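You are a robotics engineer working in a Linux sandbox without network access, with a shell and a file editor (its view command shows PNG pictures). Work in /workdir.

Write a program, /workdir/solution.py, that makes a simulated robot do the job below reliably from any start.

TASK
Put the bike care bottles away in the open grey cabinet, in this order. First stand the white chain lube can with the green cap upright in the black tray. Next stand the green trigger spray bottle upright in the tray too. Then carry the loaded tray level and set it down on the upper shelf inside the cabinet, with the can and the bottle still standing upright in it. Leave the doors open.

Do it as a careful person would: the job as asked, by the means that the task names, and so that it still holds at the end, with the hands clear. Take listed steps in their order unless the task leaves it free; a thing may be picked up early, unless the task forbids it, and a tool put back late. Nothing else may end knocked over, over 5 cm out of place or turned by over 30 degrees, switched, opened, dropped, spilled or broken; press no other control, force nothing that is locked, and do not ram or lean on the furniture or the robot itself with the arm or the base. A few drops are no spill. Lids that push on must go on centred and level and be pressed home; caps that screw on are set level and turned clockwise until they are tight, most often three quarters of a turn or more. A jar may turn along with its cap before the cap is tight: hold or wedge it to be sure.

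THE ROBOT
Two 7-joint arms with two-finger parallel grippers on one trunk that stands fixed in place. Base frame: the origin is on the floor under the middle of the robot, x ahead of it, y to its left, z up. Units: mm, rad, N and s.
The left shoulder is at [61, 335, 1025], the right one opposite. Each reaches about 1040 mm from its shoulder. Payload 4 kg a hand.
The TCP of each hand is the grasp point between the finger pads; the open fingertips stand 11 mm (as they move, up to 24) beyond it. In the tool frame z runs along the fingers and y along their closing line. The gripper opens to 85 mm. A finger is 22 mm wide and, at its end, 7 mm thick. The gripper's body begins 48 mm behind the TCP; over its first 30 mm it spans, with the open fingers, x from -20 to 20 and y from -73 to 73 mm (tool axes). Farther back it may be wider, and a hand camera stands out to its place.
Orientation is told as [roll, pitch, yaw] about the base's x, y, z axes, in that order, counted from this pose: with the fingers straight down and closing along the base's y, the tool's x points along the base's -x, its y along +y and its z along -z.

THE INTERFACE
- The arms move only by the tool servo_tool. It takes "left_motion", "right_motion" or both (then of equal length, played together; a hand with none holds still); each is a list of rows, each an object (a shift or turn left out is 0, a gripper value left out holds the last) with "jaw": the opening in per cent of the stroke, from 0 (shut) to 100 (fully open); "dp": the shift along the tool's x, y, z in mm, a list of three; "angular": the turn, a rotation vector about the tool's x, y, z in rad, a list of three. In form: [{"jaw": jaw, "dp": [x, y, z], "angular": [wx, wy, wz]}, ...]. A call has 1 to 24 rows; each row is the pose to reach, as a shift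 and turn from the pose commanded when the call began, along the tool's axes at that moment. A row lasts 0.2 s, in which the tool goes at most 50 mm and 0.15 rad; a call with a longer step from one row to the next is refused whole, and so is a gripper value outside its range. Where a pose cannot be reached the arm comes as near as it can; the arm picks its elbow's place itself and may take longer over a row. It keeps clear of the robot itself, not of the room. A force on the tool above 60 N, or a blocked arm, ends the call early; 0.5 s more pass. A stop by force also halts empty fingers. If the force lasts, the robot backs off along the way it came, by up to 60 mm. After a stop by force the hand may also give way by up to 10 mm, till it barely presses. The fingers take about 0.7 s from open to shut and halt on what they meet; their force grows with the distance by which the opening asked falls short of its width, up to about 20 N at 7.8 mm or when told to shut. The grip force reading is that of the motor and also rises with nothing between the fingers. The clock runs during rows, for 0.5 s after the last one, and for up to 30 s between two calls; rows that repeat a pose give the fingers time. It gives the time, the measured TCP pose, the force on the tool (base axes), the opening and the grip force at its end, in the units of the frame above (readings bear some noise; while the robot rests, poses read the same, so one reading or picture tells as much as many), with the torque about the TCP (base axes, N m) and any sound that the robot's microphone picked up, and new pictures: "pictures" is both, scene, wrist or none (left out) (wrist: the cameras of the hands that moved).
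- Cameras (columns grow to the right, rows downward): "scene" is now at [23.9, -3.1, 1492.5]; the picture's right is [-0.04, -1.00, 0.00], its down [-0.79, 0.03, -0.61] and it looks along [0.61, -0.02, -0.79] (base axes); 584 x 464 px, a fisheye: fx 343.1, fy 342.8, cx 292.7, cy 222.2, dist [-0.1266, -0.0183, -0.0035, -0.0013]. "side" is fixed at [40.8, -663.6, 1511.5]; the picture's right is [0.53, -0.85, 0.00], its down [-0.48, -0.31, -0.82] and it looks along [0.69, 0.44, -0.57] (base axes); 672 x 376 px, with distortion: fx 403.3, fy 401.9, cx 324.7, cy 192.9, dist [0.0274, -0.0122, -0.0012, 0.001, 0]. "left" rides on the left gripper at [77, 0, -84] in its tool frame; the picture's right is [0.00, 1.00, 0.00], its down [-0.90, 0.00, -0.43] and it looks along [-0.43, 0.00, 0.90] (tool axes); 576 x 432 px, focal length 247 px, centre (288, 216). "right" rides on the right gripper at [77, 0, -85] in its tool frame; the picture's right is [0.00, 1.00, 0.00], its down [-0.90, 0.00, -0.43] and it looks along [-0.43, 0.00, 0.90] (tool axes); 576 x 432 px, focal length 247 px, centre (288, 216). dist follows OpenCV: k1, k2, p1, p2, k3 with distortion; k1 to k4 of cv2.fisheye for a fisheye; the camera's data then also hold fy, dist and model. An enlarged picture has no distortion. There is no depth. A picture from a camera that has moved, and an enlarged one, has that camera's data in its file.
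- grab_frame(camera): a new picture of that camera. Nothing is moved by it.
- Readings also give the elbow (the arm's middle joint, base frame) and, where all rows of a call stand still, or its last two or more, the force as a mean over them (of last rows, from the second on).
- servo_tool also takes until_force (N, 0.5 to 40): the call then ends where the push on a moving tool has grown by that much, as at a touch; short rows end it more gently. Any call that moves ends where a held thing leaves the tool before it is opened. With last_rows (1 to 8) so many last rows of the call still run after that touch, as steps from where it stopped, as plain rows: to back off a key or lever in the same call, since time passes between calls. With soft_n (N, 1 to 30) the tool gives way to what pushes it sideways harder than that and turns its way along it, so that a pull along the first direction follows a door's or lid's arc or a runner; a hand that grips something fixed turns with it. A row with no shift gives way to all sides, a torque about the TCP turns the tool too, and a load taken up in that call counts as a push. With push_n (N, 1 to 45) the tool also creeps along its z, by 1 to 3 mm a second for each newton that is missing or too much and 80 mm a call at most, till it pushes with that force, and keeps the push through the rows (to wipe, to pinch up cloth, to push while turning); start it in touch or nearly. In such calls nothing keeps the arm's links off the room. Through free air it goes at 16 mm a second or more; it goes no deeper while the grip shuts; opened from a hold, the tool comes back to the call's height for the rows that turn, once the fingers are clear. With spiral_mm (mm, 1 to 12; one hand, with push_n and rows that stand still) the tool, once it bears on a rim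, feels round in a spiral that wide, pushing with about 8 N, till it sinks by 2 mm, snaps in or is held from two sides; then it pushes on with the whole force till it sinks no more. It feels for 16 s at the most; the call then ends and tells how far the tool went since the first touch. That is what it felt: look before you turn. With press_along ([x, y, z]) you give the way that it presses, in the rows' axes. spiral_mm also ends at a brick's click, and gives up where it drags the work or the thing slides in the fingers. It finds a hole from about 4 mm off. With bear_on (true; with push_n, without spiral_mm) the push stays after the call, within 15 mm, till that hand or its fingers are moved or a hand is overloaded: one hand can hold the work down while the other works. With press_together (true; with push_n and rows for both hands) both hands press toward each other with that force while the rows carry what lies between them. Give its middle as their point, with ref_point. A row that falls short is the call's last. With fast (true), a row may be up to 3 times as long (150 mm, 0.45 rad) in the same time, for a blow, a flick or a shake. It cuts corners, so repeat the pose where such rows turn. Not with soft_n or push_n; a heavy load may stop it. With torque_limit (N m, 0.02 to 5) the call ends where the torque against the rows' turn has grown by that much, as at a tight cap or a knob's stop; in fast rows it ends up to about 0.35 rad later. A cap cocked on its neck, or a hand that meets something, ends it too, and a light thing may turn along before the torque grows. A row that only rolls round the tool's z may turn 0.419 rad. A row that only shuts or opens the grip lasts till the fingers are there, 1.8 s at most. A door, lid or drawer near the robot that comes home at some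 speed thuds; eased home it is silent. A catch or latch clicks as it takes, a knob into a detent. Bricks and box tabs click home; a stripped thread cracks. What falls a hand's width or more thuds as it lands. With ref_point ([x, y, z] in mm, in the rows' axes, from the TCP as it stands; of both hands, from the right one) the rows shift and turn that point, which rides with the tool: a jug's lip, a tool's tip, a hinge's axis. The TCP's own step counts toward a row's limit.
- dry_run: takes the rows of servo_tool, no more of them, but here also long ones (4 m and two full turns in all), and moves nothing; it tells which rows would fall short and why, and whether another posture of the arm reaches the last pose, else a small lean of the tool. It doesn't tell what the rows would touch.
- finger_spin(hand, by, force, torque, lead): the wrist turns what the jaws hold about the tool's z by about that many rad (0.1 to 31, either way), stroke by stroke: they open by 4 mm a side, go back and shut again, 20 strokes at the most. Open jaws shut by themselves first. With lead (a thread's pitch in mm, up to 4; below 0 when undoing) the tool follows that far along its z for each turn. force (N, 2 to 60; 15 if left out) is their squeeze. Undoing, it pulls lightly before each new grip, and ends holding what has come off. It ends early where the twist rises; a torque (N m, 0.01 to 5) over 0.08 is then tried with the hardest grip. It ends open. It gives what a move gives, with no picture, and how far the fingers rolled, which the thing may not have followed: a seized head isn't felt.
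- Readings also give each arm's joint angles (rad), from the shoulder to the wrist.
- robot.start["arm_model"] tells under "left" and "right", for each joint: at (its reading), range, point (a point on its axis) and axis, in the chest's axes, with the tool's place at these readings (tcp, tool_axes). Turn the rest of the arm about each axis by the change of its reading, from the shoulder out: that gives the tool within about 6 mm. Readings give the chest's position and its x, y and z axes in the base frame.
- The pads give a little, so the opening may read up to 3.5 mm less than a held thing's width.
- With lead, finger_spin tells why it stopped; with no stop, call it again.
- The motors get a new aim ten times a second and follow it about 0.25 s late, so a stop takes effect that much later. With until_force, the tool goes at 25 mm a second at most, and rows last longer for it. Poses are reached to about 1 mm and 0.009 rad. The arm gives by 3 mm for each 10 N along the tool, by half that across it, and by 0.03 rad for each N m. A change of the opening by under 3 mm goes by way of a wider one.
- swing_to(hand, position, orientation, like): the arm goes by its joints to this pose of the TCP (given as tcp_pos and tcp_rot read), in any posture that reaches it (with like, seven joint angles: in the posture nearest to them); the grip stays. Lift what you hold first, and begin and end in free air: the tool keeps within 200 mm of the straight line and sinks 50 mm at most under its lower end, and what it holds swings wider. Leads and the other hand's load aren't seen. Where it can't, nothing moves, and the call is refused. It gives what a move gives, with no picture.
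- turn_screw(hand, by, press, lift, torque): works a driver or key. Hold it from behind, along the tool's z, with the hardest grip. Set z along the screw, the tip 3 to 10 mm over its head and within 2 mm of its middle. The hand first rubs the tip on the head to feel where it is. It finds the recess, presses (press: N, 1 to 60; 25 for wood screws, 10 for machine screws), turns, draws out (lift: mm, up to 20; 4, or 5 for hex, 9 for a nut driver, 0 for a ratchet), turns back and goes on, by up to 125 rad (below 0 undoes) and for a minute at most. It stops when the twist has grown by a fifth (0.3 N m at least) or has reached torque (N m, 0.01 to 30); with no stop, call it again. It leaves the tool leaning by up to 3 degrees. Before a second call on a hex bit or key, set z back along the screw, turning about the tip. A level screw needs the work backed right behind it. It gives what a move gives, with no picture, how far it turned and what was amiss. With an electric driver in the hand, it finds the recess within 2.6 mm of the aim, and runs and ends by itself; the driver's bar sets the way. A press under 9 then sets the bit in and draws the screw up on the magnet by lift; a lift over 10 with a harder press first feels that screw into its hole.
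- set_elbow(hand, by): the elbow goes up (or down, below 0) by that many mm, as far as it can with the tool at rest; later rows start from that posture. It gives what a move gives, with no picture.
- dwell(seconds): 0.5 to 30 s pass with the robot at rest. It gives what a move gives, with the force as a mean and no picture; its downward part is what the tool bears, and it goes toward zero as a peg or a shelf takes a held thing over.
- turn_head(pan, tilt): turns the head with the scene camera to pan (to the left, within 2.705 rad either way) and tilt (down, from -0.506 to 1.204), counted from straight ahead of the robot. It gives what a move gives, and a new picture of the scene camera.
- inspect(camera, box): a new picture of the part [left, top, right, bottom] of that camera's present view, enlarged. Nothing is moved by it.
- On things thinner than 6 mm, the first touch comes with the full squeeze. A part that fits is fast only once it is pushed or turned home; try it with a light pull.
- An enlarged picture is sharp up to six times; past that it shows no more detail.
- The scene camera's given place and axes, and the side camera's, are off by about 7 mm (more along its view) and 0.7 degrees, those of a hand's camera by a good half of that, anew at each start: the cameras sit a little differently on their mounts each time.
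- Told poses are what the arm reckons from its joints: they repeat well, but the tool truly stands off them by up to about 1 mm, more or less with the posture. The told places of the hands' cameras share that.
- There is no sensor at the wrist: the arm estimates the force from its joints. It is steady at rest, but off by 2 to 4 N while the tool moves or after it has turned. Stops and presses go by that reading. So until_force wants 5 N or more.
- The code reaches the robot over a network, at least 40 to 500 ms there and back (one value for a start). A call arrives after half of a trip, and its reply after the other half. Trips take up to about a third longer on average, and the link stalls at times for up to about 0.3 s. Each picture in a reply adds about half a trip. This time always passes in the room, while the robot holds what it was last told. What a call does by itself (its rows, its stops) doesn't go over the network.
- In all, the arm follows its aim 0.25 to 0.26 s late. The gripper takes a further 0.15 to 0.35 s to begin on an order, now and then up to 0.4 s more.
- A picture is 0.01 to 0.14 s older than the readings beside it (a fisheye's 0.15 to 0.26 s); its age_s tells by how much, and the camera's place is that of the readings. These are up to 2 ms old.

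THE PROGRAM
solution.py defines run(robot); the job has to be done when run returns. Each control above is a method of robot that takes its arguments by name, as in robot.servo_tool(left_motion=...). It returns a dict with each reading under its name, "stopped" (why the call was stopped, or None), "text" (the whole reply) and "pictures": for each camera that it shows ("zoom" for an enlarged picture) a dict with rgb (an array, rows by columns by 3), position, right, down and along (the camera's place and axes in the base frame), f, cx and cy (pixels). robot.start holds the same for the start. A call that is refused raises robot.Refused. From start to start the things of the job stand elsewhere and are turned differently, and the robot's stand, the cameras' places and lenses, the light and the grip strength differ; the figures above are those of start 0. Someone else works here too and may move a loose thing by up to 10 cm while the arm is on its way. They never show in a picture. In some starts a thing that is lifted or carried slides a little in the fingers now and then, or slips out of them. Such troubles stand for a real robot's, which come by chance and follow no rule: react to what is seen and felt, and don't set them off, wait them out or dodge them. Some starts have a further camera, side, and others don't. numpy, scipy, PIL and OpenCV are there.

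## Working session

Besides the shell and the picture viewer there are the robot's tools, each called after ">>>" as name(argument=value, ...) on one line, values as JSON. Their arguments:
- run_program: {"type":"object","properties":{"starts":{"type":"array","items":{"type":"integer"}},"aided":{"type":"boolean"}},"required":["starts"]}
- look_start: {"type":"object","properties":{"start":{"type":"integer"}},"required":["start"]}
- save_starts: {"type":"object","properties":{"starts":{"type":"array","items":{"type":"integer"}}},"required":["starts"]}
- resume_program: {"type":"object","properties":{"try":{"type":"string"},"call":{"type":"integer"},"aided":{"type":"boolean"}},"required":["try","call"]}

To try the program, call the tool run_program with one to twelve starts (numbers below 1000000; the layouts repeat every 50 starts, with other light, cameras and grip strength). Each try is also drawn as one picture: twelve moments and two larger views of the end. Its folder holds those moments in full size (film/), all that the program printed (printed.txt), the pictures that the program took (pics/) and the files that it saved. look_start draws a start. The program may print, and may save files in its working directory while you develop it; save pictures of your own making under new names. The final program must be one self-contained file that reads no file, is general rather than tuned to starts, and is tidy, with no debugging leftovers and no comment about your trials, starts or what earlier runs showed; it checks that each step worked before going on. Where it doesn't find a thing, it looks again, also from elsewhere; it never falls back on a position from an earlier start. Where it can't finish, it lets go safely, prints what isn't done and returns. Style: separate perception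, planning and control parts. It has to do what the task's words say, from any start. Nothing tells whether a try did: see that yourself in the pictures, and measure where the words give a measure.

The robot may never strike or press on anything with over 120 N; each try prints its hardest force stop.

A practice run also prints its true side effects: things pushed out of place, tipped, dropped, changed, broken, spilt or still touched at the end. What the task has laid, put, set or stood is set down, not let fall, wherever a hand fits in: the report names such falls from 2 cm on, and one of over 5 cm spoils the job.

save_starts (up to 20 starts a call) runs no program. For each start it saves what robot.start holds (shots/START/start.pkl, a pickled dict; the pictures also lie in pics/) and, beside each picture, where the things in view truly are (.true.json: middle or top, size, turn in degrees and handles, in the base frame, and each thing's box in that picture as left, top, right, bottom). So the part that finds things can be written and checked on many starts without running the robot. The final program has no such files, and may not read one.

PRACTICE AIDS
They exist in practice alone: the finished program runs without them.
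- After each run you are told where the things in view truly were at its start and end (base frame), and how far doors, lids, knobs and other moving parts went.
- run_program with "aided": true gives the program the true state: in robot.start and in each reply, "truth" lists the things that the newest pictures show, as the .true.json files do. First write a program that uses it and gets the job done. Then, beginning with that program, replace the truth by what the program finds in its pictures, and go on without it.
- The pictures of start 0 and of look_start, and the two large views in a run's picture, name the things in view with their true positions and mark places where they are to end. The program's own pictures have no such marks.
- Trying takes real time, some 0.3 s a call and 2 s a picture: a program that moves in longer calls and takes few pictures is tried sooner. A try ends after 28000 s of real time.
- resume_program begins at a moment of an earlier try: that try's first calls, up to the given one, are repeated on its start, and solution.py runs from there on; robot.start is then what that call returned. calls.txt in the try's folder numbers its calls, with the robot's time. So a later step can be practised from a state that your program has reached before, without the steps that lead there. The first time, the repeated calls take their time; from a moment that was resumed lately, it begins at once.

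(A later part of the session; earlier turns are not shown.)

```bash
cd /workdir && cat src/b_sight.py
```

```text
# ======================================================================================
# Perception
# ======================================================================================
# Each thing is a set of edges. Those on its outline are sought in the pictures of all three
# cameras, and one least-squares fit gives the things' poses and the errors of the cameras' mounts.

CAMERAS = ("scene", *SIDES)
UNKNOWNS = (*CAMERAS, "cabinet", *WEIGHT)
# How the inside of an outline differs from the outside, and a clear step in each of these cues.
# The cabinet's paint is a bluish grey, against which the tray is dark and yellowish.
GREEN, ORANGE, LIGHT, BLUISH, DRAB = range(5)
CONTRAST = (22.0, 30.0, 0.15, 0.05, 0.3)
SURE, LIKELY, FOUND = 0.65, 0.5, 0.38           # shares of an outline that are seen where they should be
PLAIN_SIGHT, LONGEST_NUDGE = 12, 130.0          # outline points seen beyond the likely share; mm
COARSE, FINE = (30, 22, 15, 10, 6, 4, 3), (12, 8, 5, 4, 3)      # mm within which edges are sought, in turn
FREE_ROWS = 0.85                                # of a hand's picture; the gripper fills the rest
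CLUTTER_HEIGHT = 130.0

# Standard deviations of poses, at first and from look to look: shifts along x, y and z, then turns about them.
SCENE_ERROR, SCENE_DRIFT = (5, 5, 10, 0.012, 0.012, 0.012), (0.2, 0.2, 0.2, 2e-4, 2e-4, 2e-4)
WRIST_ERROR, WRIST_DRIFT = (2.5, 2.5, 5, 0.007, 0.007, 0.007), (0.3, 0.3, 0.3, 6e-4, 6e-4, 6e-4)
CABINET_ERROR, CABINET_DRIFT = (40, 40, 0.2, 1e-4, 1e-4, 0.1), (0.1, 0.1, 0, 0, 0, 1e-4)
STANDING_ERROR, STANDING_DRIFT = (30, 30, 0.3, 0.002, 0.002, 0.5), (3, 3, 0, 0, 0, 0.05)
HELD_ERROR, LOADED_TRAY_ERROR = (2, 2, 10, 0.04, 0.04, 0.15), (2, 2, 6, 0.05, 0.015, 0.03)
RIDING_ERROR, SET_DOWN_ERROR = (1.5, 1.5, 0.4, 0.003, 0.003, 0.02), (4, 4, 0.3, 0.002, 0.002, 0.1)
ERRORS = np.concatenate([SCENE_ERROR, *[WRIST_ERROR] * 2, CABINET_ERROR, *[STANDING_ERROR] * 3])
DRIFTS = np.concatenate([SCENE_DRIFT, *[WRIST_DRIFT] * 2, CABINET_DRIFT, *[STANDING_DRIFT] * 3])

Edges = namedtuple("Edges", "points first second cues")       # first, second: normals of the faces that meet
Outline = namedtuple("Outline", "points pixels normals scale cues")     # scale: pixels to a mm


def joined(*parts):
    return Edges(*map(np.concatenate, zip(*parts)))


def solid(cue, rings, power=2.0, count=40):
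    """The edges of a mesh through superellipses, each given as (z, middle's x, half length, half width)."""
    rings = np.array(rings, float)
    heights = np.union1d(rings[:, 0], np.arange(rings[0, 0], rings[-1, 0], 6.0))
    z, x, a, b = (np.interp(heights, rings[:, 0], column)[:, None] for column in rings.T)
    angle = np.linspace(0, 2 * np.pi, count, endpoint=False)
    radius = (np.abs(np.cos(angle)) ** power + np.abs(np.sin(angle)) ** power) ** (-1 / power)
    corners = np.stack(np.broadcast_arrays(x + a * radius * np.cos(angle), b * radius * np.sin(angle), z), -1)
    following = np.roll(corners, -1, 1)
    faces = unit(np.cross(following[:-1] - corners[1:], following[1:] - corners[:-1]))
    lid = np.zeros_like(faces[:1]) + [0, 0, 1]
    points, first, second = (np.concatenate(pair).reshape(-1, 3) for pair in (
        ((corners + following) / 2, (corners[:-1] + corners[1:]) / 2),
        (np.concatenate([-lid, faces]), np.roll(faces, 1, 1)),
        (np.concatenate([faces, lid]), faces)))
    return Edges(points, first, second, np.full(len(points), cue))


def border(cue, start, end, outward, count):
    """A straight edge of a thin plate."""
    points = np.linspace(start, end, 2 * count + 1)[1::2]
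    face = np.zeros_like(points) + unit(np.cross(np.subtract(end, start), outward))
    lip = 0.05 * unit(np.array(outward, float))
    return Edges(points, lip + face, lip - face, np.full(count, cue))


def door_edge(sign, count=20):
    """The edge between an open door's top and its outer face."""
    frame = door_frame(sign)
    points = origin(frame @ shift(np.linspace(25, DOOR_WIDTH - 25, count), -2.5 * sign, DOOR_Z))
    return Edges(points, 0 * points + frame[:3, 2], 0 * points - sign * frame[:3, 1], np.full(count, BLUISH))


def cabinet_edges():
    """The rim of the top, the front of the upper shelf and the tops of the doors."""
    parts = [border(LIGHT, (x, -SHELF_HALF, z - TOP_THICK), (x, SHELF_HALF, z - TOP_THICK), (-1, 0, -1), count)
             for x, z, count in ((0, TOP_Z, 40), (SHELF_FRONT, SHELF_Z, 20))]
    parts += [border(BLUISH, (0, y, TOP_Z), (TOP_DEPTH, y, TOP_Z), (0, y, 0), 24) for y in (-TOP_HALF, TOP_HALF)]
    parts += [border(BLUISH, (TOP_DEPTH, -TOP_HALF, TOP_Z), (TOP_DEPTH, TOP_HALF, TOP_Z), (1, 0, 0), 30)]
    return joined(*parts, door_edge(1), door_edge(-1))


def pad_edges():
    """The light flanks of the fully open finger pads, in the tool frame."""
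    x, near, far, parts = 11.3, -26.3, 8.0, []
    for sign in (1, -1):
        inner, outer = sign * 43.85, sign * 49.2
        parts += [border(LIGHT, (x, inner, near), (x, inner, far), (0, -sign, 0), 12),
                  border(LIGHT, (x, outer, near), (x, outer, -2), (0, sign, 0), 10),
                  border(LIGHT, (x, inner, near), (x, outer, near), (0, 0, -1), 5)]
    return joined(*parts)


def bottle_edges():
    """The green body, less its labels and its joint to the collar, and the orange collar, trigger and nozzle."""
    body = solid(GREEN, [(0, 0, 35, 21), (4, 0, 40.5, 26), (75, 0, 40.7, 26), (87, 0, 38.4, 24.3), (103, 0, 30.4, 20),
                         (118, 0, 22.8, 17.7), (132, 0, 15.6, 14.8), (140, 0, 12.6, 12.6), (160, 0, 12.3, 12.3)], 2.2)
    x, _, z = body.points.T
    bare = (z < 158) & ((z > 66) | (np.abs(x) > 34))
    return joined(Edges(*(a[bare] for a in body)),
                  solid(ORANGE, [(163, 0, 16, 16), (180, 0, 16, 16)], count=20),
                  solid(ORANGE, [(156, 36.5, 3, 5), (164, 43, 4, 6), (180, 41, 5, 6), (195, 38, 6, 6)], 4, 12),
                  solid(ORANGE, [(206, 51, 7, 7.5), (221, 51, 7, 7.5)], 4, 16))


EDGES = {
    "cabinet": cabinet_edges(), "pads": pad_edges(), "bottle": bottle_edges(),
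    "tray": solid(DRAB, [(0, 0, 90.5, 75.5), (TRAY_HEIGHT - 2, 0, *TRAY_HALF), (TRAY_HEIGHT, 0, *TRAY_HALF)], 16, 80),
    "can": solid(GREEN, [(CAP_Z, 0, 32.7, 32.7), (170, 0, 32.2, 32.2), (174, 0, 31, 31), (CAN_HEIGHT, 0, 27, 27)])}
YAWS = {"tray": np.arange(-90, 90, 6) * DEG, "can": np.zeros(1), "bottle": np.arange(-180, 180, 20) * DEG}


def blocked(eye, points, balls, prisms):
    """Whether a ball (x, y, z, radius) or a prism stands between the eye and each point."""
    distance = length(points - eye)
    offsets = balls[:, :3] - eye
    along = (points - eye) / distance[:, None] @ offsets.T
    aside = (offsets ** 2).sum(1) - along ** 2
    hidden = ((aside < balls[:, 3] ** 2) & (along > balls[:, 3]) & (along < distance[:, None] + 10)).any(1)
    for pose, half, _ in prisms:
        start, ends = carried(inverse(pose), [eye]), carried(inverse(pose), points)
        crossings = (np.array([3 - half, half - 3])[:, None] - start) / (ends - start + 1e-9)
        entry, leaving = crossings.min(0).max(-1), crossings.max(0).min(-1)
        hidden |= (entry < leaving) & (entry > 0) & (entry < 1 - 3 / distance)
    return hidden


class View:
    """One picture, and the place from which it was taken."""

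    def __init__(self, camera, picture, mounts):
        self.camera, self.mounts = camera, mounts
        axes = Rotation.from_matrix(np.array([picture[key] for key in ("right", "down", "along")]).T)
        self.told = from_parts(picture["position"], axes.as_matrix())
        self.focal = np.array([picture["f"], picture.get("fy", picture["f"])])
        self.centre = np.array([picture["cx"], picture["cy"]])
        self.fisheye = picture["dist"] if picture.get("model") == "fisheye" else None
        self.size = np.multiply(picture["rgb"].shape[1::-1], (1, FREE_ROWS if camera in SIDES else 1))
        self.rgb = cv2.GaussianBlur(picture["rgb"].astype(np.float32), (0, 0), 0.7)
        grey = self.rgb.mean(-1)
        red, green, blue = np.moveaxis(self.rgb, -1, 0)
        gain = np.clip(100 / (cv2.GaussianBlur(grey, (0, 0), 12) + 1), 1, 2.2)
        light = np.log(grey + 15)
        tint = np.log(blue + 15) - light
        usual = np.median(tint[light > 3.5])
        bluish = 1.5 * np.clip(tint - usual, -0.1, 0.1)
        cues = (gain * np.maximum(green - np.maximum(red, blue), 0),
                gain * np.maximum(np.minimum(red - green, green - blue), 0), light, bluish, -5 * bluish - 0.5 * light)
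        self.cues = [np.float32(cue / contrast) for cue, contrast in zip(cues, CONTRAST)]

    @property
    def pose(self):
        return self.told @ self.mounts[self.camera]

    def project(self, points):
        local = (points - origin(self.pose)) @ self.pose[:3, :3]
        if self.fisheye is None:
            return local[..., :2] / np.maximum(local[..., 2:], 1.0) * self.focal + self.centre
        angle = np.arctan2(length(local[..., :2]), local[..., 2])
        bent = angle * np.polyval([*self.fisheye[::-1], 1], np.minimum(angle, 1.3) ** 2)
        return unit(local[..., :2]) * bent[..., None] * self.focal + self.centre

    def contains(self, pixels):
        return ((pixels > 4) & (pixels < self.size - 5)).all(-1)

    def sample(self, pixels, cues):
        """The cue of each outline point, at pixels (K, N, 2)."""
        values = np.zeros(pixels.shape[:-1])
        for cue in np.unique(cues):
            values[:, cues == cue] = cv2.remap(self.cues[cue], np.float32(pixels[:, cues == cue]), None,
                                               cv2.INTER_LINEAR, borderMode=cv2.BORDER_REPLICATE)
        return values

    def outline(self, edges, pose, balls=np.zeros((0, 4)), prisms=()):
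        """The points of a thing's outline that are in the picture and not hidden."""
        eye = origin(self.pose)
        toward = carried(inverse(pose), [eye]) - edges.points
        first, second = (edges.first * toward).sum(1), (edges.second * toward).sum(1)
        on = first * second < 0
        normals = unit(np.abs(second[on, None]) * edges.first[on] + np.abs(first[on, None]) * edges.second[on])
        points, normals = carried(pose, edges.points[on]), normals @ pose[:3, :3].T
        pixels = self.project(points)
        tangents = unit(self.project(points + np.cross(normals, unit(points - eye))) - pixels)
        across = tangents[:, ::-1] * [1, -1]
        scale = ((self.project(points + normals) - pixels) * across).sum(1)
        shown = self.contains(pixels) & ((points - eye) @ self.pose[:3, 2] > 20) & ~blocked(eye, points, balls, prisms)
        fields = points, pixels, across * np.sign(scale)[:, None], np.abs(scale), edges.cues[on]
        return Outline(*(field[shown] for field in fields))

    def agreement(self, outline, margin, pixels=None):
        """How well each outline point has its cue on the inside and not on the outside, 1 at best."""
        pixels = outline.pixels[None] if pixels is None else pixels
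        if not len(outline.cues):
            return np.zeros(pixels.shape[:-1])
        offset = outline.normals * np.maximum(margin * outline.scale, 2.0)[:, None]
        step = self.sample(pixels - offset, outline.cues) - self.sample(pixels + offset, outline.cues)
        return np.clip(step, -0.5, 1) * self.contains(pixels)

    def edge_offsets(self, outline, reach):
        """How far outward (px) the likeliest edge lies from each outline point, and how clear it is."""
        marks = np.arange(-12, 13)
        stride = np.maximum(reach * outline.scale, 4.0) / 10
        line = outline.pixels + marks[:, None, None] * stride[:, None] * outline.normals
        profile = np.mean([self.sample(line + side * outline.normals[:, ::-1] * [1, -1], outline.cues)
                           for side in (-1.5, 0, 1.5)], 0)
        step = np.maximum(profile[:-4] - profile[4:], 0)
        best = (np.sqrt(step) * np.exp(-(marks[2:-2, None] / 11) ** 2)).argmax(0)
        near = np.abs(np.arange(len(step))[:, None] - best) <= 3
        peak = (step * near).max(0)
        weights = near * np.maximum(step - 0.6 * peak, 0)
        return marks[2:-2] @ weights / (weights.sum(0) + 1e-9) * stride, np.clip(2 * peak - 0.4, 0, 1)

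    def slopes(self, outline, frame):
        """How far each outline point moves outward (px) with the six small motions of a frame."""
        moved = self.project(outline.points[:, None] + frame[:3, :3].T) - outline.pixels[:, None]
        along = (moved * outline.normals[:, None]).sum(-1)
        return np.hstack([along, np.cross(carried(inverse(frame), outline.points), along)])


def pose_error(reference, pose):
    step = inverse(reference) @ pose
    return np.concatenate([origin(step), rotation_vector(step)])


def level_shifts(frame, reach, step):
    """A square of level shifts along a frame's axes."""
    steps = np.arange(-reach, reach + 1, step)
    return origin(shift(*grid(steps, steps))) @ frame[:3, :3].T


class Sight:
    """Knows where the things are. things holds their poses; one that is set there is the next look's guess."""

    def __init__(self, driver):
        self.driver = driver
        self.things, self.clutter = {}, []
        self.mounts = dict.fromkeys(CAMERAS, np.eye(4))
        self.known, self.covariance = dict(self.mounts), np.diag(ERRORS ** 2)       # from the looks so far
        self.views, self.pads_found, self.box = {}, set(), None

    # ---- taking pictures

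    def find_cabinet(self):
        """Find the cabinet, turning the head elsewhere while it is not seen, and aim the head at it."""
        pictures = {camera: self.driver.robot.start["pictures"][camera] for camera in CAMERAS}
        for pan in (None, 0.0, -0.9, 0.9, -1.8, 1.8):
            if pan is not None:
                pictures["scene"] = self.driver.call("turn_head", pan=pan, tilt=0.85)["pictures"]["scene"]
            self.take_in(pictures)
            self.assume("cabinet", self.search_cabinet(), CABINET_ERROR)
            self.fit(COARSE)
            if self.support("cabinet") > SURE:
                return self.aim_head()
        raise Failure("the cabinet cannot be found")

    def aim_head(self):
        """Turn the head to the cabinet, and choose the part of its view that is enlarged from now on."""
        cabinet = self.things["cabinet"]
        x, y, z = origin(cabinet @ shift(150, 0, TOP_Z)) - origin(self.views["scene"].pose)
        reply = self.driver.call("turn_head", pan=float(np.arctan2(y, x)), tilt=float(np.arctan2(-z, np.hypot(x, y))))
        view = View("scene", reply["pictures"]["scene"], self.mounts)
        corners = [(x, y, z) for y in (-TOP_HALF - 25, TOP_HALF + 25) for x, z in (
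            (0, TOP_Z), (60, TOP_Z + BOTTLE_HEIGHT), (TOP_DEPTH, TOP_Z + BOTTLE_HEIGHT), (0, SHELF_Z - 40))]
        pixels = np.clip(view.project(carried(cabinet, corners)), 0, view.size)
        self.box = [int(value) for value in (*pixels.min(0), *pixels.max(0))]

    def look(self, held=()):
        """Update every pose from new pictures; held names a thing in hand, and then those that ride on it."""
        pictures = {"scene": self.driver.call("inspect", camera="scene", box=self.box)["pictures"]["zoom"]}
        for side in SIDES:
            pictures[side] = self.driver.call("grab_frame", camera=side)["pictures"][side]
        self.digest(pictures, held)

    def take_in(self, pictures):
        driver = self.driver
        self.views = {camera: View(camera, picture, self.mounts) for camera, picture in pictures.items()}
        self.balls = np.vstack([np.column_stack(driver.arms[side].balls(driver.joints(side), driver.opening(side)))
                                for side in SIDES]) + [0, 0, 0, 2]
        self.open_sides = {side for side in SIDES if side in pictures and driver.opening(side) > STROKE - 1.5}
        for side in self.open_sides - self.pads_found:
            self.search_pads(side)

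    def digest(self, pictures, held):
        self.take_in(pictures)
        if held:
            self.assume_held(held)
        for name in WEIGHT:
            if self.things.get(name) is not self.known.get(name):
                self.assume(name, self.resting(name, self.things[name]), SET_DOWN_ERROR)
        unsure = np.sqrt(self.covariance.diagonal()[:3].sum()) > 8
        covariance = self.fit(COARSE if unsure else FINE)
        for name in ("tray", "bottle", "can"):
            if name not in held and self.found_elsewhere(name):
                covariance = self.fit(FINE)
        if "bottle" in self.things and "bottle" not in held and self.turned_round():
            covariance = self.fit(FINE)
        self.covariance = covariance + np.diag(DRIFTS ** 2)
        self.known = {name: pose for name, pose in {**self.mounts, **self.things}.items() if name not in held}

    def find_clutter(self):
        """Note the room taken by coloured things on the upper shelf, and by all that is behind them."""
        cabinet, view, cell = self.things["cabinet"], self.views["scene"], 3.0
        x, y = np.meshgrid(np.arange(SHELF_FRONT + 10, 340, cell), np.arange(-SHELF_HALF, SHELF_HALF, cell))
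        points = origin(cabinet @ shift(x, y, SHELF_Z))
        tints = np.log(cv2.remap(view.rgb, np.float32(view.project(points)), None, cv2.INTER_LINEAR) + 10)
        tints -= tints.mean(-1, keepdims=True)
        hidden = blocked(origin(view.pose), points.reshape(-1, 3), self.balls, furniture_prisms(cabinet)[:1])
        coloured = (length(tints - np.median(tints, (0, 1))) > 0.19) & ~hidden.reshape(x.shape)
        count, labels = cv2.connectedComponents(cv2.morphologyEx(np.uint8(coloured), cv2.MORPH_OPEN, np.ones((3, 3))))
        patches = [labels == label for label in range(1, count)]
        self.clutter = [prism(cabinet, (x[patch].min(), TOP_DEPTH), (y[patch].min(), y[patch].max()),
                              (SHELF_Z, SHELF_Z + CLUTTER_HEIGHT), min(np.ptp(y[patch]) / 2, 45))
                        for patch in patches if patch.sum() > 30]

    # ---- weighing a pose

    def outlines(self, name, pose):
        """A thing's outline in each view, less what the robot, the furniture and other things hide."""
        balls = [self.balls] + [np.column_stack([carried(self.things[other], thing_balls(other)[:, :3]),
                                                 thing_balls(other)[:, 3] + 2])
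                                for other in WEIGHT if other != name and other in self.things]
        prisms = furniture_prisms(self.things["cabinet"])
        if name == "bottle":                    # its own head and neck hide the orange parts from behind
            prisms += [prism(pose, (-42, 45), (-15, 15), (181, 227)), prism(pose, (-11, 11), (-11, 11), (110, 190))]
        return [(view, view.outline(EDGES[name], pose, np.vstack(balls), prisms)) for view in self.views.values()]

    def evidence(self, name, pose, margin):
        return np.concatenate([view.agreement(outline, margin)[0] for view, outline in self.outlines(name, pose)])

    def support(self, name, pose=None, margin=2.0):
        """The share of a thing's outline that is seen; it is low also where little of it is in view."""
        pose = self.things.get(name) if pose is None else pose
        scores = [] if pose is None else self.evidence(name, pose, margin)
        return np.sum(scores) / (len(scores) + 6)

    def sees(self, name):
        return self.support(name) > FOUND

    def misses(self, name):
        """Whether a thing's place is in view, and the thing is not there."""
        return (FOUND - self.evidence(name, self.things[name], 3.0)).sum() > 6

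    def likeliest(self, name, poses, margin):
        return max(poses, key=lambda pose: (self.evidence(name, pose, margin) - 0.3).sum())

    def resting(self, name, pose):
        """The pose in which a thing stands level on what is under it."""
        (x, y, _), ground = origin(pose), ground_under(pose)
        if name != "tray" and "tray" in self.things:
            ground += TRAY_FLOOR * (np.abs(origin(inverse(self.things["tray"]) @ pose)[:2]) < FLOOR_HALF).all()
        return placed(x, y, ground, yaw_of(pose))

    # ---- searching

    def best_shift(self, name, poses, shifts, margin, cameras=CAMERAS):
        """Of these poses after each of these shifts, the one at which the outline agrees best."""
        scores = np.zeros((len(poses), len(shifts)))
        for (row, pose), view in itertools.product(zip(scores, poses), self.views.values()):
            if view.camera in cameras:
                outline = view.outline(EDGES[name], pose)
                outline = Outline(*(a[::len(outline.cues) // 60 + 1] for a in outline))
                row += view.agreement(outline, margin, view.project(outline.points + shifts[:, None])).sum(1)
        i, j = np.unravel_index(scores.argmax(), scores.shape)
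        return shift(*shifts[j]) @ poses[i]

    def search_cabinet(self):
        """The likeliest pose of a cabinet that faces the robot from within its reach."""
        poses = turn("z", np.arange(-120, 121, 4) * DEG) @ shift(550)
        return self.best_shift("cabinet", poses, level_shifts(np.eye(4), 320, 16), 16.0, ["scene"])

    def search_top(self, name):
        """The likeliest pose of a thing that stands anywhere on the cabinet's top."""
        cabinet = self.things["cabinet"]
        yaws = yaw_of(self.things.get(name, cabinet)) + YAWS[name]
        found = [self.best_shift(name, placed(*origin(cabinet @ shift(x, y, TOP_Z)), yaws),
                                 level_shifts(cabinet, 72, 8), 6.0)
                 for x, y in zip(*grid([80, 230, 380], [-300, -150, 0, 150, 300]))]
        pose = self.resting(name, self.likeliest(name, found, 5.0))
        return self.best_shift(name, pose @ turn("z", YAWS[name] / 20), level_shifts(cabinet, 10, 2), 3.0)

    def found_elsewhere(self, name):
        """Look for a thing that is not clearly seen at its place. Tells whether it has a new one.

        A glimpse counts only close to a place that is seen to be empty; anywhere else much of the outline has to show.
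        """
        guess = self.things.get(name)
        if guess is not None and (ground_under(guess) == SHELF_Z or self.support(name) > SURE):
            return False
        found = self.search_top(name)
        nudged = guess is not None and self.misses(name) and gap(guess, found)[0] < LONGEST_NUDGE
        plain = (self.evidence(name, found, 3.0) - LIKELY).sum() > PLAIN_SIGHT
        better = self.support(name, found, 3.0) > max(self.support(name, guess, 3.0) + 0.06, LIKELY)
        if accepted := better and (nudged or plain):
            self.assume(name, found, STANDING_ERROR)
        return accepted

    def turned_round(self):
        """The bottle's body is alike at both ends: have it face the way of its orange parts. Tells if it did not."""
        poses = either_way(self.things["bottle"])
        scores = [sum((view.agreement(outline, 3.0)[0, outline.cues == ORANGE] - 0.3).sum()
                      for view, outline in self.outlines("bottle", pose)) for pose in poses]
        if wrong := scores[1] > scores[0] + 4:
            self.assume("bottle", poses[1], STANDING_ERROR)
        return wrong

    def search_slide(self, names):
        """How far the held things have most likely slid down in the fingers."""
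        pose = self.things[names[0]]
        drops = np.arange(0, np.clip(pose[2, 3] - ground_under(pose), 0, 70) + 4, 3.0)
        return max(drops, key=lambda drop: sum((self.evidence(name, raised(self.things[name], -drop), 3.0) - 0.3).sum()
                                               for name in names))

    def search_pads(self, side):
        """Move a hand's camera on its mount till it sees the finger pads where they are."""
        view, tool = self.views[side], self.driver.pose(side)
        steps = np.linspace(-1, 1, 21)
        shifts = origin(shift(*grid(10 * steps, 10 * steps, 18 * steps))) @ view.pose[:3, :3].T
        seeming = self.best_shift("pads", [tool], shifts, 1.2, [side])
        if view.agreement(view.outline(EDGES["pads"], seeming), 1.2).mean() > 0.85:
            self.mounts[side] = inverse(view.told) @ tool @ inverse(seeming) @ view.pose
            self.pads_found.add(side)

    # ---- fitting

    def assume(self, name, pose, error):
        """Start afresh on a pose, with these standard deviations."""
        self.things[name] = self.known[name] = pose
        own = np.repeat(np.array(UNKNOWNS) == name, 6)
        self.covariance[own] = self.covariance[:, own] = 0
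        self.covariance[own, own] = np.square(error)

    def assume_held(self, names):
        """Start afresh on things that can only move as one, with the first of them."""
        drop, shared = self.search_slide(names), np.zeros((len(UNKNOWNS), 6, 6))
        for name in names:
            self.assume(name, raised(self.things[name], -drop), RIDING_ERROR)
            local = inverse(self.things[name]) @ self.things[names[0]]
            axes = local[:3, :3]
            shared[UNKNOWNS.index(name)] = np.block([[axes, np.cross(origin(local), axes.T).T], [0 * axes, axes]])
        shared = shared.reshape(-1, 6) * (HELD_ERROR if len(names) == 1 else LOADED_TRAY_ERROR)
        self.covariance += shared @ shared.T

    def fit(self, reaches):
        """Adjust all poses to the edges within each reach in turn; returns their covariance."""
        prior = np.linalg.inv(self.covariance)
        for reach in reaches:
            slopes, offsets, weights, scales = self.measure(reach)
            poses = {**self.mounts, **self.things}
            off = np.concatenate([pose_error(self.known[name], poses[name]) if name in poses else np.zeros(6)
                                  for name in UNKNOWNS])
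            change = np.zeros(len(prior))
            for width in (2.0, 0.5, 0.3, 0.2):
                tolerance = np.maximum(reach * scales, 4.0) * width
                weighted = slopes.T * weights / (1 + ((offsets - slopes @ change) / tolerance) ** 2) ** 2
                information = prior + weighted @ slopes
                change = np.linalg.solve(information, weighted @ offsets - prior @ off)
            for name, step in zip(UNKNOWNS, change.reshape(-1, 6)):
                if name in poses:
                    store = self.mounts if name in CAMERAS else self.things
                    store[name] = poses[name] @ displacement(step[:3], step[3:])
        return np.linalg.inv(information)

    def measure(self, reach):
        """For each outline point: its slopes by all poses, its edge's offset, a weight, and its scale."""
        sightings = [(name, *pair) for name, pose in self.things.items() for pair in self.outlines(name, pose)]
        sightings += [("pads", self.views[side], self.views[side].outline(EDGES["pads"], self.driver.pose(side)))
                      for side in self.open_sides & self.pads_found]
        rows = [(np.zeros((0, len(ERRORS))), [], [], [])]
        for name, view, outline in sightings:
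            count = len(outline.cues)
            if count:
                slopes = np.zeros((count, len(UNKNOWNS), 6))
                slopes[:, UNKNOWNS.index(view.camera)] = -view.slopes(outline, view.pose)
                if name != "pads":
                    slopes[:, UNKNOWNS.index(name)] = view.slopes(outline, self.things[name])
                    slopes[:, UNKNOWNS.index("can"), 5] = 0             # it is round
                offsets, clear = view.edge_offsets(outline, 2.0 if name == "pads" else reach)
                variance = 0.6 ** 2 + ((0.2 if name == "pads" else 0.8) * outline.scale) ** 2
                rows.append((slopes.reshape(count, -1), offsets, clear / variance / (1 + count / 25), outline.scale))
        return [np.concatenate(column) for column in zip(*rows)]
```

```bash
cd /workdir && sed -n 1,330p src/c_plan.py
```

```text
# ======================================================================================
# Planning
# ======================================================================================
# Every candidate motion gets a comfort: 1 where all clearances and joint limits have the room
# that is wished for, 0 where one of them has none.

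LINK_ROOM, HAND_ROOM, JOINT_ROOM = 36.0, 16.0, 0.22
SHOULDER_LIMIT, TORQUE_ROOM = 34.0, 4.0                     # N m
GOOD, DECENT, FAIR, BARE = 0.85, 0.62, 0.35, 0.15
TRAY_OPENING, WALL_THICK, CARRY_STANDOFF = 26.0, 8.0, 65.0
CARRY_SPLAY = 5.5 * DEG         # the hands lean outward beyond the walls, to stay clear of the load
CARRY_LIFT, ENTRY_LIFT = 18.0, 36.0        # how high the tray goes over the ground, and over the shelf's edge
# The way down the cabinet's front: the x of the tray's far rim, and the height of its foot.
DESCENT = ((-22.0, TOP_Z + CARRY_LIFT + 6), (-22.0, 825.0), (-4.0, 785.0), (-4.0, 625.0))
# The hands that carry the loaded tray, each with the sign of its wall's y: both hands, wherever both fit.
CARRIERS = ({"left": 1, "right": -1}, {"right": 1}, {"right": -1}, {"left": 1}, {"left": -1})
SHELF_PRISM = 1
EASY_POSTURE = np.array([-0.5, 0.5, -0.4, 1.6, 0.0, 0.0, 0.6])      # of either arm: elbow up and out, camera on top
HEAD, GAZE = np.array([24.0, 0.0, 1492.0]), np.array([-0.2, 0.0, 0.98])     # GAZE: past the fingers, in the tool frame

Grips = namedtuple("Grips", "tools costs opening width standoff")   # tools: in the thing's frame
Pick = namedtuple("Pick", "side joints grip")                       # joints: at the standoff
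Route = namedtuple("Route", "poses comfort")                        # poses of the carried thing
Carry = namedtuple("Carry", "picks route")


def can_grips():
    """Round the can's body, below its cap."""
    azimuth, dip = grid(np.arange(0, 360, 15) * DEG, np.array([15, 26]) * DEG)
    tools = turn("z", azimuth) @ shift(-4, 0, 96) @ pointing(0, dip)
    return Grips(tools, 0 * dip, STROKE, 66.0, 95.0)


def bottle_grips():
    """On the bottle's broad sides, from either end or up to well off its long axis."""
    end, offset, dip = grid([0, np.pi], np.arange(-45, 46, 7.5) * DEG, np.array([10, 16, 23]) * DEG)
    tools = turn("z", end + offset) @ shift(-3, 0, 78) @ pointing(0, dip)
    body = hand_balls(60.0)[FINGER_BALLS:]
    room = prism_distance(carried(tools, body[:, :3]), thing_prisms("bottle", np.eye(4))[2:]) - body[:, 3]
    clear = room.min(-1) > 12                               # of the trigger and the nozzle
    return Grips(tools[clear], 0.6 * np.abs(offset[clear]), STROKE, 58.0, 105.0)


def wall_grips(wall, lean, splay=0.0, flip=0.0, along=0.0):
    """Pinching a wall of the tray; wall counts quarter turns from the one at +y."""
    distance = np.where(np.asarray(wall) % 2, TRAY_WALL[0], TRAY_WALL[1])
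    return (turn("z", wall * np.pi / 2) @ shift(along, distance, 24) @ turn("x", -WALL_SLOPE)
            @ turn("y", -lean) @ turn("x", -splay) @ pointing(0, np.pi / 2) @ turn("z", flip) @ shift(0, 0, -11))


def rim_grips():
    """One hand on any wall of the empty tray."""
    wall, lean, flip = grid(range(4), np.arange(-50, 51, 12.5) * DEG, [0, np.pi])
    return Grips(wall_grips(wall, lean, flip=flip), 0.05 * (wall % 2), 34.0, WALL_THICK, 75.0)


def carry_grips(carriers, balance):
    """For each carrying hand: on its wall at the load's centre of mass, leaning toward -x; a lone hand goes deeper."""
    lean, deeper = np.arange(16, 49, 4) * DEG, shift(0, 0, -3.0 * (len(carriers) == 1))
    return {side: Grips(deeper @ wall_grips(1 - sign, sign * lean, CARRY_SPLAY, np.pi * (sign < 0), sign * balance),
                        0.1 * np.abs(lean - 26 * DEG), TRAY_OPENING, WALL_THICK, CARRY_STANDOFF)
            for side, sign in carriers.items()}


def can_seat(carriers):
    """The can's x and y in the tray: in its far half, and by a lone hand's wall, to twist that hand less."""
    return np.array([47.0, 34.0 * sum(carriers.values())])


def tray_extent(yaw):
    """How far the turned tray reaches along x."""
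    return TRAY_HALF[0] * np.abs(np.cos(yaw)) + TRAY_HALF[1] * np.abs(np.sin(yaw))


def edge_distance(points):
    """How far beyond the edge of the top each point of the cabinet's frame lies; below 0 over the top."""
    return (np.abs(points[..., :2] - [TOP_DEPTH / 2, 0]) - [TOP_DEPTH / 2, TOP_HALF]).max(-1)


def backed(tool, distance):
    return tool @ shift(0, 0, -distance)


def sampled(poses, step=30.0, angle=0.1):
    """Closely spaced poses along the straight ways through a list of poses or stacks of them."""
    poses = np.broadcast_arrays(*poses)
    pieces = [poses[0][None]]
    for a, b in zip(poses, poses[1:]):
        distance, spin = gap(a, b)
        count = int(np.ceil(max(distance.max() / step, spin.max() / angle, 1)))
        pieces.append(between(a, b, np.arange(1, count + 1) / count))
    return np.concatenate(pieces)


def prism_distance(points, prisms):
    """The distance of each point (..., 3) from the nearest prism."""
    flat = points.reshape(-1, 3).T.astype(np.float32)
    nearest = np.full(flat.shape[1], np.inf, np.float32)
    for pose, half, radius in prisms:
        local = inverse(pose).astype(np.float32)
        over = np.abs(local[:3, :3] @ flat + local[:3, 3:]) - np.float32(half - [radius, radius, 0])[:, None]
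        x, y, z = np.maximum(over, 0) ** 2
        nearest = np.minimum(nearest, np.maximum(np.sqrt(x + y) - np.float32(radius), 0) ** 2 + z)
    return np.sqrt(nearest).reshape(points.shape[:-1])


def ball_distance(points, centres, radii):
    """The distance of each point (..., P, 3) from the nearest of the balls (..., B, 3)."""
    nearest = np.full(points.shape[:-1], np.inf)
    for i, radius in enumerate(radii):
        offset = points - centres[..., i, None, :]
        nearest = np.minimum(nearest, np.sqrt(np.einsum("...i,...i", offset, offset)) - radius)
    return nearest


GRIPS = {"can": can_grips(), "bottle": bottle_grips(), "tray": rim_grips()}
# Things are kept low, in case they slip: how high over the top each is moved, and how high it crosses the rim.
LIFT, RIM_LIFT = {"can": 20.0, "bottle": 20.0, "tray": 14.0}, 48.0
RIM_BERTH = 60.0
STRETCH, RIM_STRETCH = 170.0, 25.0         # how far a held thing goes between two looks


class Planner:
    """Finds motions for one state of the robot and the room. It moves nothing."""

    def __init__(self, arms, joints, openings, things, clutter, failed):
        self.arms, self.joints, self.openings = arms, joints, openings
        self.failed, self.seed = failed, len(failed)            # for each setback, the picks that led to it
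        self.things, self.clutter = things, clutter
        self.cabinet = things["cabinet"]
        base = np.eye(4)
        self.fixed = furniture_prisms(self.cabinet) + list(clutter) + [
            prism(base, (-95, 171), (-465, 465), (712, 741)),           # the robot's plate,
            prism(base, (-110, 110), (-110, 110), (0, 712), 110),       # its column,
            prism(base, (-85, -25), (-30, 30), (741, 1400), 30),        # its neck
            prism(base, (-140, 75), (-110, 110), (1400, 1580), 90)]     # and its head
        self.posts = {side: prism(shift(*arm.shoulder[:2]), (-52, 52), (-52, 52), (741, 1075), 52)
                      for side, arm in arms.items()}

    def imagining(self, **things):
        """A planner for the same robot with some things standing elsewhere."""
        return Planner(self.arms, self.joints, self.openings, {**self.things, **things}, self.clutter, self.failed)

    # ---- judging postures and paths

    def loose_prisms(self, without=()):
        """The room that the loose things take up; one that is not found yet may be anywhere on the top."""
        if any(name not in self.things for name in WEIGHT):
            return [prism(self.cabinet, (0, TOP_DEPTH), (-TOP_HALF, TOP_HALF), (TOP_Z, TOP_Z + BOTTLE_HEIGHT))]
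        return [p for name in WEIGHT if name not in without for p in thing_prisms(name, self.things[name])]

    def comfort(self, side, joints, opening, without=(), shared=False, berth=0.0):
        """Comfort of each posture.

        without names the things that are in hand. shared means that the other arm bears half their weight
        and is checked elsewhere. berth is extra room to keep from the loose things.
        """
        arm, other = self.arms[side], SIDES[side == "left"]
        centres, radii = arm.balls(joints, opening)
        room = np.minimum(prism_distance(centres, self.fixed + [self.posts[other]]),
                          prism_distance(centres, self.loose_prisms(without)) - berth)
        outer = centres[..., UPPER_ARM_BALLS + 4:, :]
        room[..., UPPER_ARM_BALLS + 4:] = np.minimum(room[..., UPPER_ARM_BALLS + 4:], np.minimum(
            prism_distance(outer, [self.posts[side]]), ball_distance(outer, centres[..., :4:2, :], radii[:4:2])))
        if not shared:
            far_centres, far_radii = self.arms[other].balls(self.joints[other], self.openings[other])
            room = np.minimum(room, ball_distance(centres, far_centres[::2], far_radii[::2] + 12))
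        wished = np.where(np.arange(len(radii)) < len(LINK_BALLS) - 2, LINK_ROOM, HAND_ROOM)
        ratios = (room - radii) / wished
        ratios[..., len(LINK_BALLS):len(LINK_BALLS) + 2] += 0.6         # fingertips work close to things
        load = sum(WEIGHT[name] for name in without) / (2 if shared else 1)
        strength = (SHOULDER_LIMIT - arm.shoulder_torque(joints, load)) / TORQUE_ROOM
        return np.minimum(np.minimum(ratios.min(-1), arm.slack(joints) / JOINT_ROOM), np.minimum(strength, 1.0))

    def reach_comfort(self, side, tools):
        """A quick upper bound on the comfort at tool poses, from where the wrist has to be."""
        arm = self.arms[side]
        wrist = arm.wrist_reach(tools)
        reach = length(wrist)
        forearm = np.stack([wrist, wrist - 55 * unit(wrist)]) + arm.shoulder
        room = np.minimum(*prism_distance(forearm, self.fixed)) - 48
        return np.minimum(np.minimum((reach - 243) / 65, (731 - reach) / 18), np.minimum(room / LINK_ROOM, 1.0))

    def load_comfort(self, name, poses, prisms):
        balls = thing_balls(name)
        room = prism_distance(carried(poses, balls[:, :3]), prisms) - balls[:, 3]
        return np.minimum(room.min(-1) / HAND_ROOM, 1.0)

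    def trace(self, side, joints, tools):
        """The postures that servoing through the tool poses (T, N) leads to, and which ones get through."""
        path, through = [], np.ones(len(joints), bool)
        for tool in tools:
            following, met = self.arms[side].track(joints, tool, 2)
            through &= met & (np.abs(following - joints).max(-1) < 0.4)
            path.append(joints := following)
        return np.array(path), through

    def follow(self, side, joints, tools, opening, without=(), shared=False):
        """The joint paths along tool poses (T, N), and the least comfort on each."""
        path, through = self.trace(side, joints, tools)
        comfort = np.full(len(joints), -1.0)
        if through.any():
            comfort[through] = self.comfort(side, path[:, through], opening, without, shared).min(0)
        return path, comfort

    def effort(self, side, joints):
        """A cost for postures far from the present and the easy one, near a failed one, or hard to swing to."""
        far = np.abs(joints - self.joints[side]) + np.abs(joints - EASY_POSTURE)
        tried = sum(np.exp(-length(joints - pick.joints))
                    for pick in itertools.chain(*self.failed) if pick.side == side)
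        return 0.012 * far.sum(-1) + 0.4 * tried + 0.2 * (1 - sureness(joints))

    # ---- moving an empty hand

    def transit(self, side, goal):
        """Postures to swing through on the way to a goal posture, or None."""
        arm, start, rng = self.arms[side], self.joints[side], np.random.default_rng(self.seed)
        ends = np.array([start, goal])
        for berth, count in ((45, 0), (45, 120), (20, 160), (0, 200), (0, 400)):
            scatter = rng.uniform(0.1, 0.7, (count, 1)) * rng.normal(size=(count, 7))
            stops = start + rng.beta(0.6, 0.6, (count, 1)) * (goal - start) + scatter
            stops = np.clip(stops, arm.low + 0.3, arm.high - 0.3)
            stops = np.vstack([ends, stops[sureness(stops) > 0.8]])
            firsts = np.flatnonzero(self.clear_swings(side, start, stops, ends, berth))
            lasts = np.flatnonzero(self.clear_swings(side, stops, goal, ends, berth))
            first, last = grid(firsts, lasts)
            ways = np.stack([stops[0 * first], stops[first], stops[last], stops[0 * last + 1]], 1)
            strides = length(np.diff(ways, axis=1))
            costs = (strides + 0.3 * (strides > 0)).sum(1)
            tried = best_first(-costs - 1.5 * rng.random(len(costs)) * (strides[:, 1] > 0), 200)
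            clear = tried[self.clear_swings(side, ways[tried, 1], ways[tried, 2], ends, berth)]
            if len(clear):
                best = clear[costs[clear].argmin()]
                return list(ways[best, 1:][strides[best] > 0]) or [goal]
        return None

    def clear_swings(self, side, starts, goals, ends, berth):
        """Which swings have room all the way; near the transit's ends, no more is asked than there is."""
        starts, goals = np.broadcast_arrays(starts, goals)
        at_ends = self.comfort(side, ends, self.openings[side], berth=berth)
        clear = np.ones(len(starts), bool)
        for steps in (4, 11, 47):
            if clear.any():
                path = np.linspace(starts[clear], goals[clear], steps)
                from_ends = length(path[..., None, :] - ends)
                needed = np.minimum((at_ends - 0.1 + (1.5 + berth / 10) * from_ends).min(-1), 0.98)
                clear[clear] = (self.comfort(side, path, self.openings[side], berth=berth) >= needed).all(0)
        return clear

    def legs(self, side, way):
        """A transit cut into legs that get shorter toward its end, to look again after each."""
        corners = np.array([self.joints[side], *way])
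        marks = np.linspace(0, len(way), 40 * len(way) + 1)
        path = np.array([np.interp(marks, np.arange(len(corners)), column) for column in corners.T]).T
        steps = length(np.diff(origin(self.arms[side].forward(path)[0]), axis=0))
        left = np.append(np.cumsum(steps[::-1])[::-1], 0)
        cuts = np.unique([1 + (np.abs(left - rest) - 200 * sureness(path))[1:].argmin()
                          for rest in (230, 110) if left[0] > rest + 70])
        kept = np.union1d(np.flatnonzero(marks % 1 == 0)[1:], cuts).astype(int)
        return [list(leg) for leg in np.split(path[kept], np.searchsorted(kept, cuts) + 1) if len(leg)]

    def retreat(self, side):
        """The tool pose to which a straight move takes the hand farthest from everything, or None."""
        arm, joints, opening = self.arms[side], self.joints[side], self.openings[side]
        tool = arm.forward(joints)[0]
        back, up, aside, out = grid([0, 60, 120, 180], [0, 50, 100], [-50, 0, 50], [0, 100])
        ends = self.cabinet @ shift(-back, aside, up) @ inverse(self.cabinet) @ backed(tool, out)
        path, through = self.trace(side, np.tile(joints, (len(ends), 1)), sampled([tool, ends], 20.0))
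        comfort = self.comfort(side, path, opening)
        safe = through & (comfort.min(0) >= np.minimum(comfort[0] - 0.05, FAIR))
        score = (self.comfort(side, path[-1], opening, berth=60.0) + 1.5 * np.minimum(comfort.min(0), GOOD)
                 - (back + up + np.abs(aside) + out) / 2000)
        return ends[np.where(safe, score, -np.inf).argmax()] if safe.any() else None

    def way_to_lookout(self, side, elsewhere=False):
        """The transit to a posture that leaves the head a free view while the hand's camera sees the top, or None."""
        arm, outward = self.arms[side], 1 if side == "left" else -1
        joints = EASY_POSTURE + np.random.default_rng(self.seed).normal(0, 0.65, (12000, 7))
        joints = joints[arm.slack(joints) > 0.3]
        tools = arm.forward(joints)[0]
        view = origin(self.cabinet @ shift(200, 60 * outward, TOP_Z + 50)) - origin(tools)
        aim = np.arccos(np.clip((unit(view) * (tools[:, :3, :3] @ GAZE)).sum(1), -1, 1))
        aside = outward * origin(inverse(self.cabinet) @ tools)[:, 1]
        score = (-np.maximum(aim - 0.25, 0) - np.abs(length(view) - 560) / 1000 - np.maximum(400 - aside, 0) / 400
                 + 0.3 * tools[:, 2, 0] - 2 * self.effort(side, joints))
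        if elsewhere:
            score -= gap(arm.forward(self.joints[side])[0], tools)[0] < 150
        keep = best_first(score, 300)
        joints, comfort = joints[keep], self.comfort(side, joints[keep], STROKE, berth=80.0)
        sights = carried(self.cabinet, origin(shift(*grid([0, 400], np.linspace(-340, 340, 5), [TOP_Z, TOP_Z + 200]))))
        centres, radii = arm.balls(joints, STROKE)
        hiding = np.array([blocked(HEAD, sights, np.column_stack([balls, radii + 25]), ()).mean() for balls in centres])
        ranked = best_first(score[keep] + comfort - 3 * hiding, 4)
        return next(filter(None, (self.transit(side, joints[i]) for i in ranked if comfort[i] > FAIR)), None)

    # ---- picking a thing up and putting it down

    def approaches(self, side, name, grips, without=(), shared=False):
        """All ways into the grips: (grip's index, joints at the standoff, joints in the grip, comfort)."""
        tools = self.things[name] @ grips.tools
        usable = np.flatnonzero(self.reach_comfort(side, tools) > FAIR)
        index, ready = self.arms[side].postures(backed(tools[usable], grips.standoff))
        comfort = self.comfort(side, ready, grips.opening, without, shared)
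        index, ready, comfort = usable[index][comfort > FAIR], ready[comfort > FAIR], comfort[comfort > FAIR]
        if not len(index):
            return index, ready, ready, comfort
        way_in = sampled([backed(tools[index], grips.standoff), tools[index]])
        path, on_way = self.follow(side, ready, way_in, grips.opening, (name, *without), shared)
        comfort = np.minimum(comfort, on_way)
        return tuple(a[comfort > FAIR] for a in (index, ready, path[-1], comfort))

    def rim_distance(self, poses):
        """How far beside the tray each pose is."""
        return length(np.maximum(np.abs(origin(inverse(self.things["tray"]) @ poses)[..., :2]) - TRAY_HALF, 0))

    def hover_poses(self, name, goals, detour):
        """The lifted thing's poses (T, N) from above its start to above the goals, with a detour to the side."""
        first, last = at_height(self.things[name], TOP_Z), at_height(goals, TOP_Z)
        before = last
        if name == "bottle" and length(origin(first) - origin(last)).min() > 40:    # it comes in toward the can
            away = (origin(goals) - origin(self.things["can"])) * [1, 1, 0]
            before = from_parts(origin(last) + unit(away) * np.clip(105 - length(away), 0, 30)[:, None],
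                                last[..., :3, :3])
        sideways = np.cross(unit(origin(before) - origin(first)), [0, 0, 1]) * detour
        middle = shift(*np.moveaxis(sideways, -1, 0)) @ between(first, before, [0.2, 0.8])
        poses = sampled([first, *middle, before, last])
        near = (name != "tray") * np.clip((RIM_BERTH + 30 - self.rim_distance(poses)) / 30, 0, 1)
        return raised(poses, LIFT[name] + near * (RIM_LIFT - LIFT[name]))

    def routes(self, side, name, joints, holds, goals, detour, least):
```

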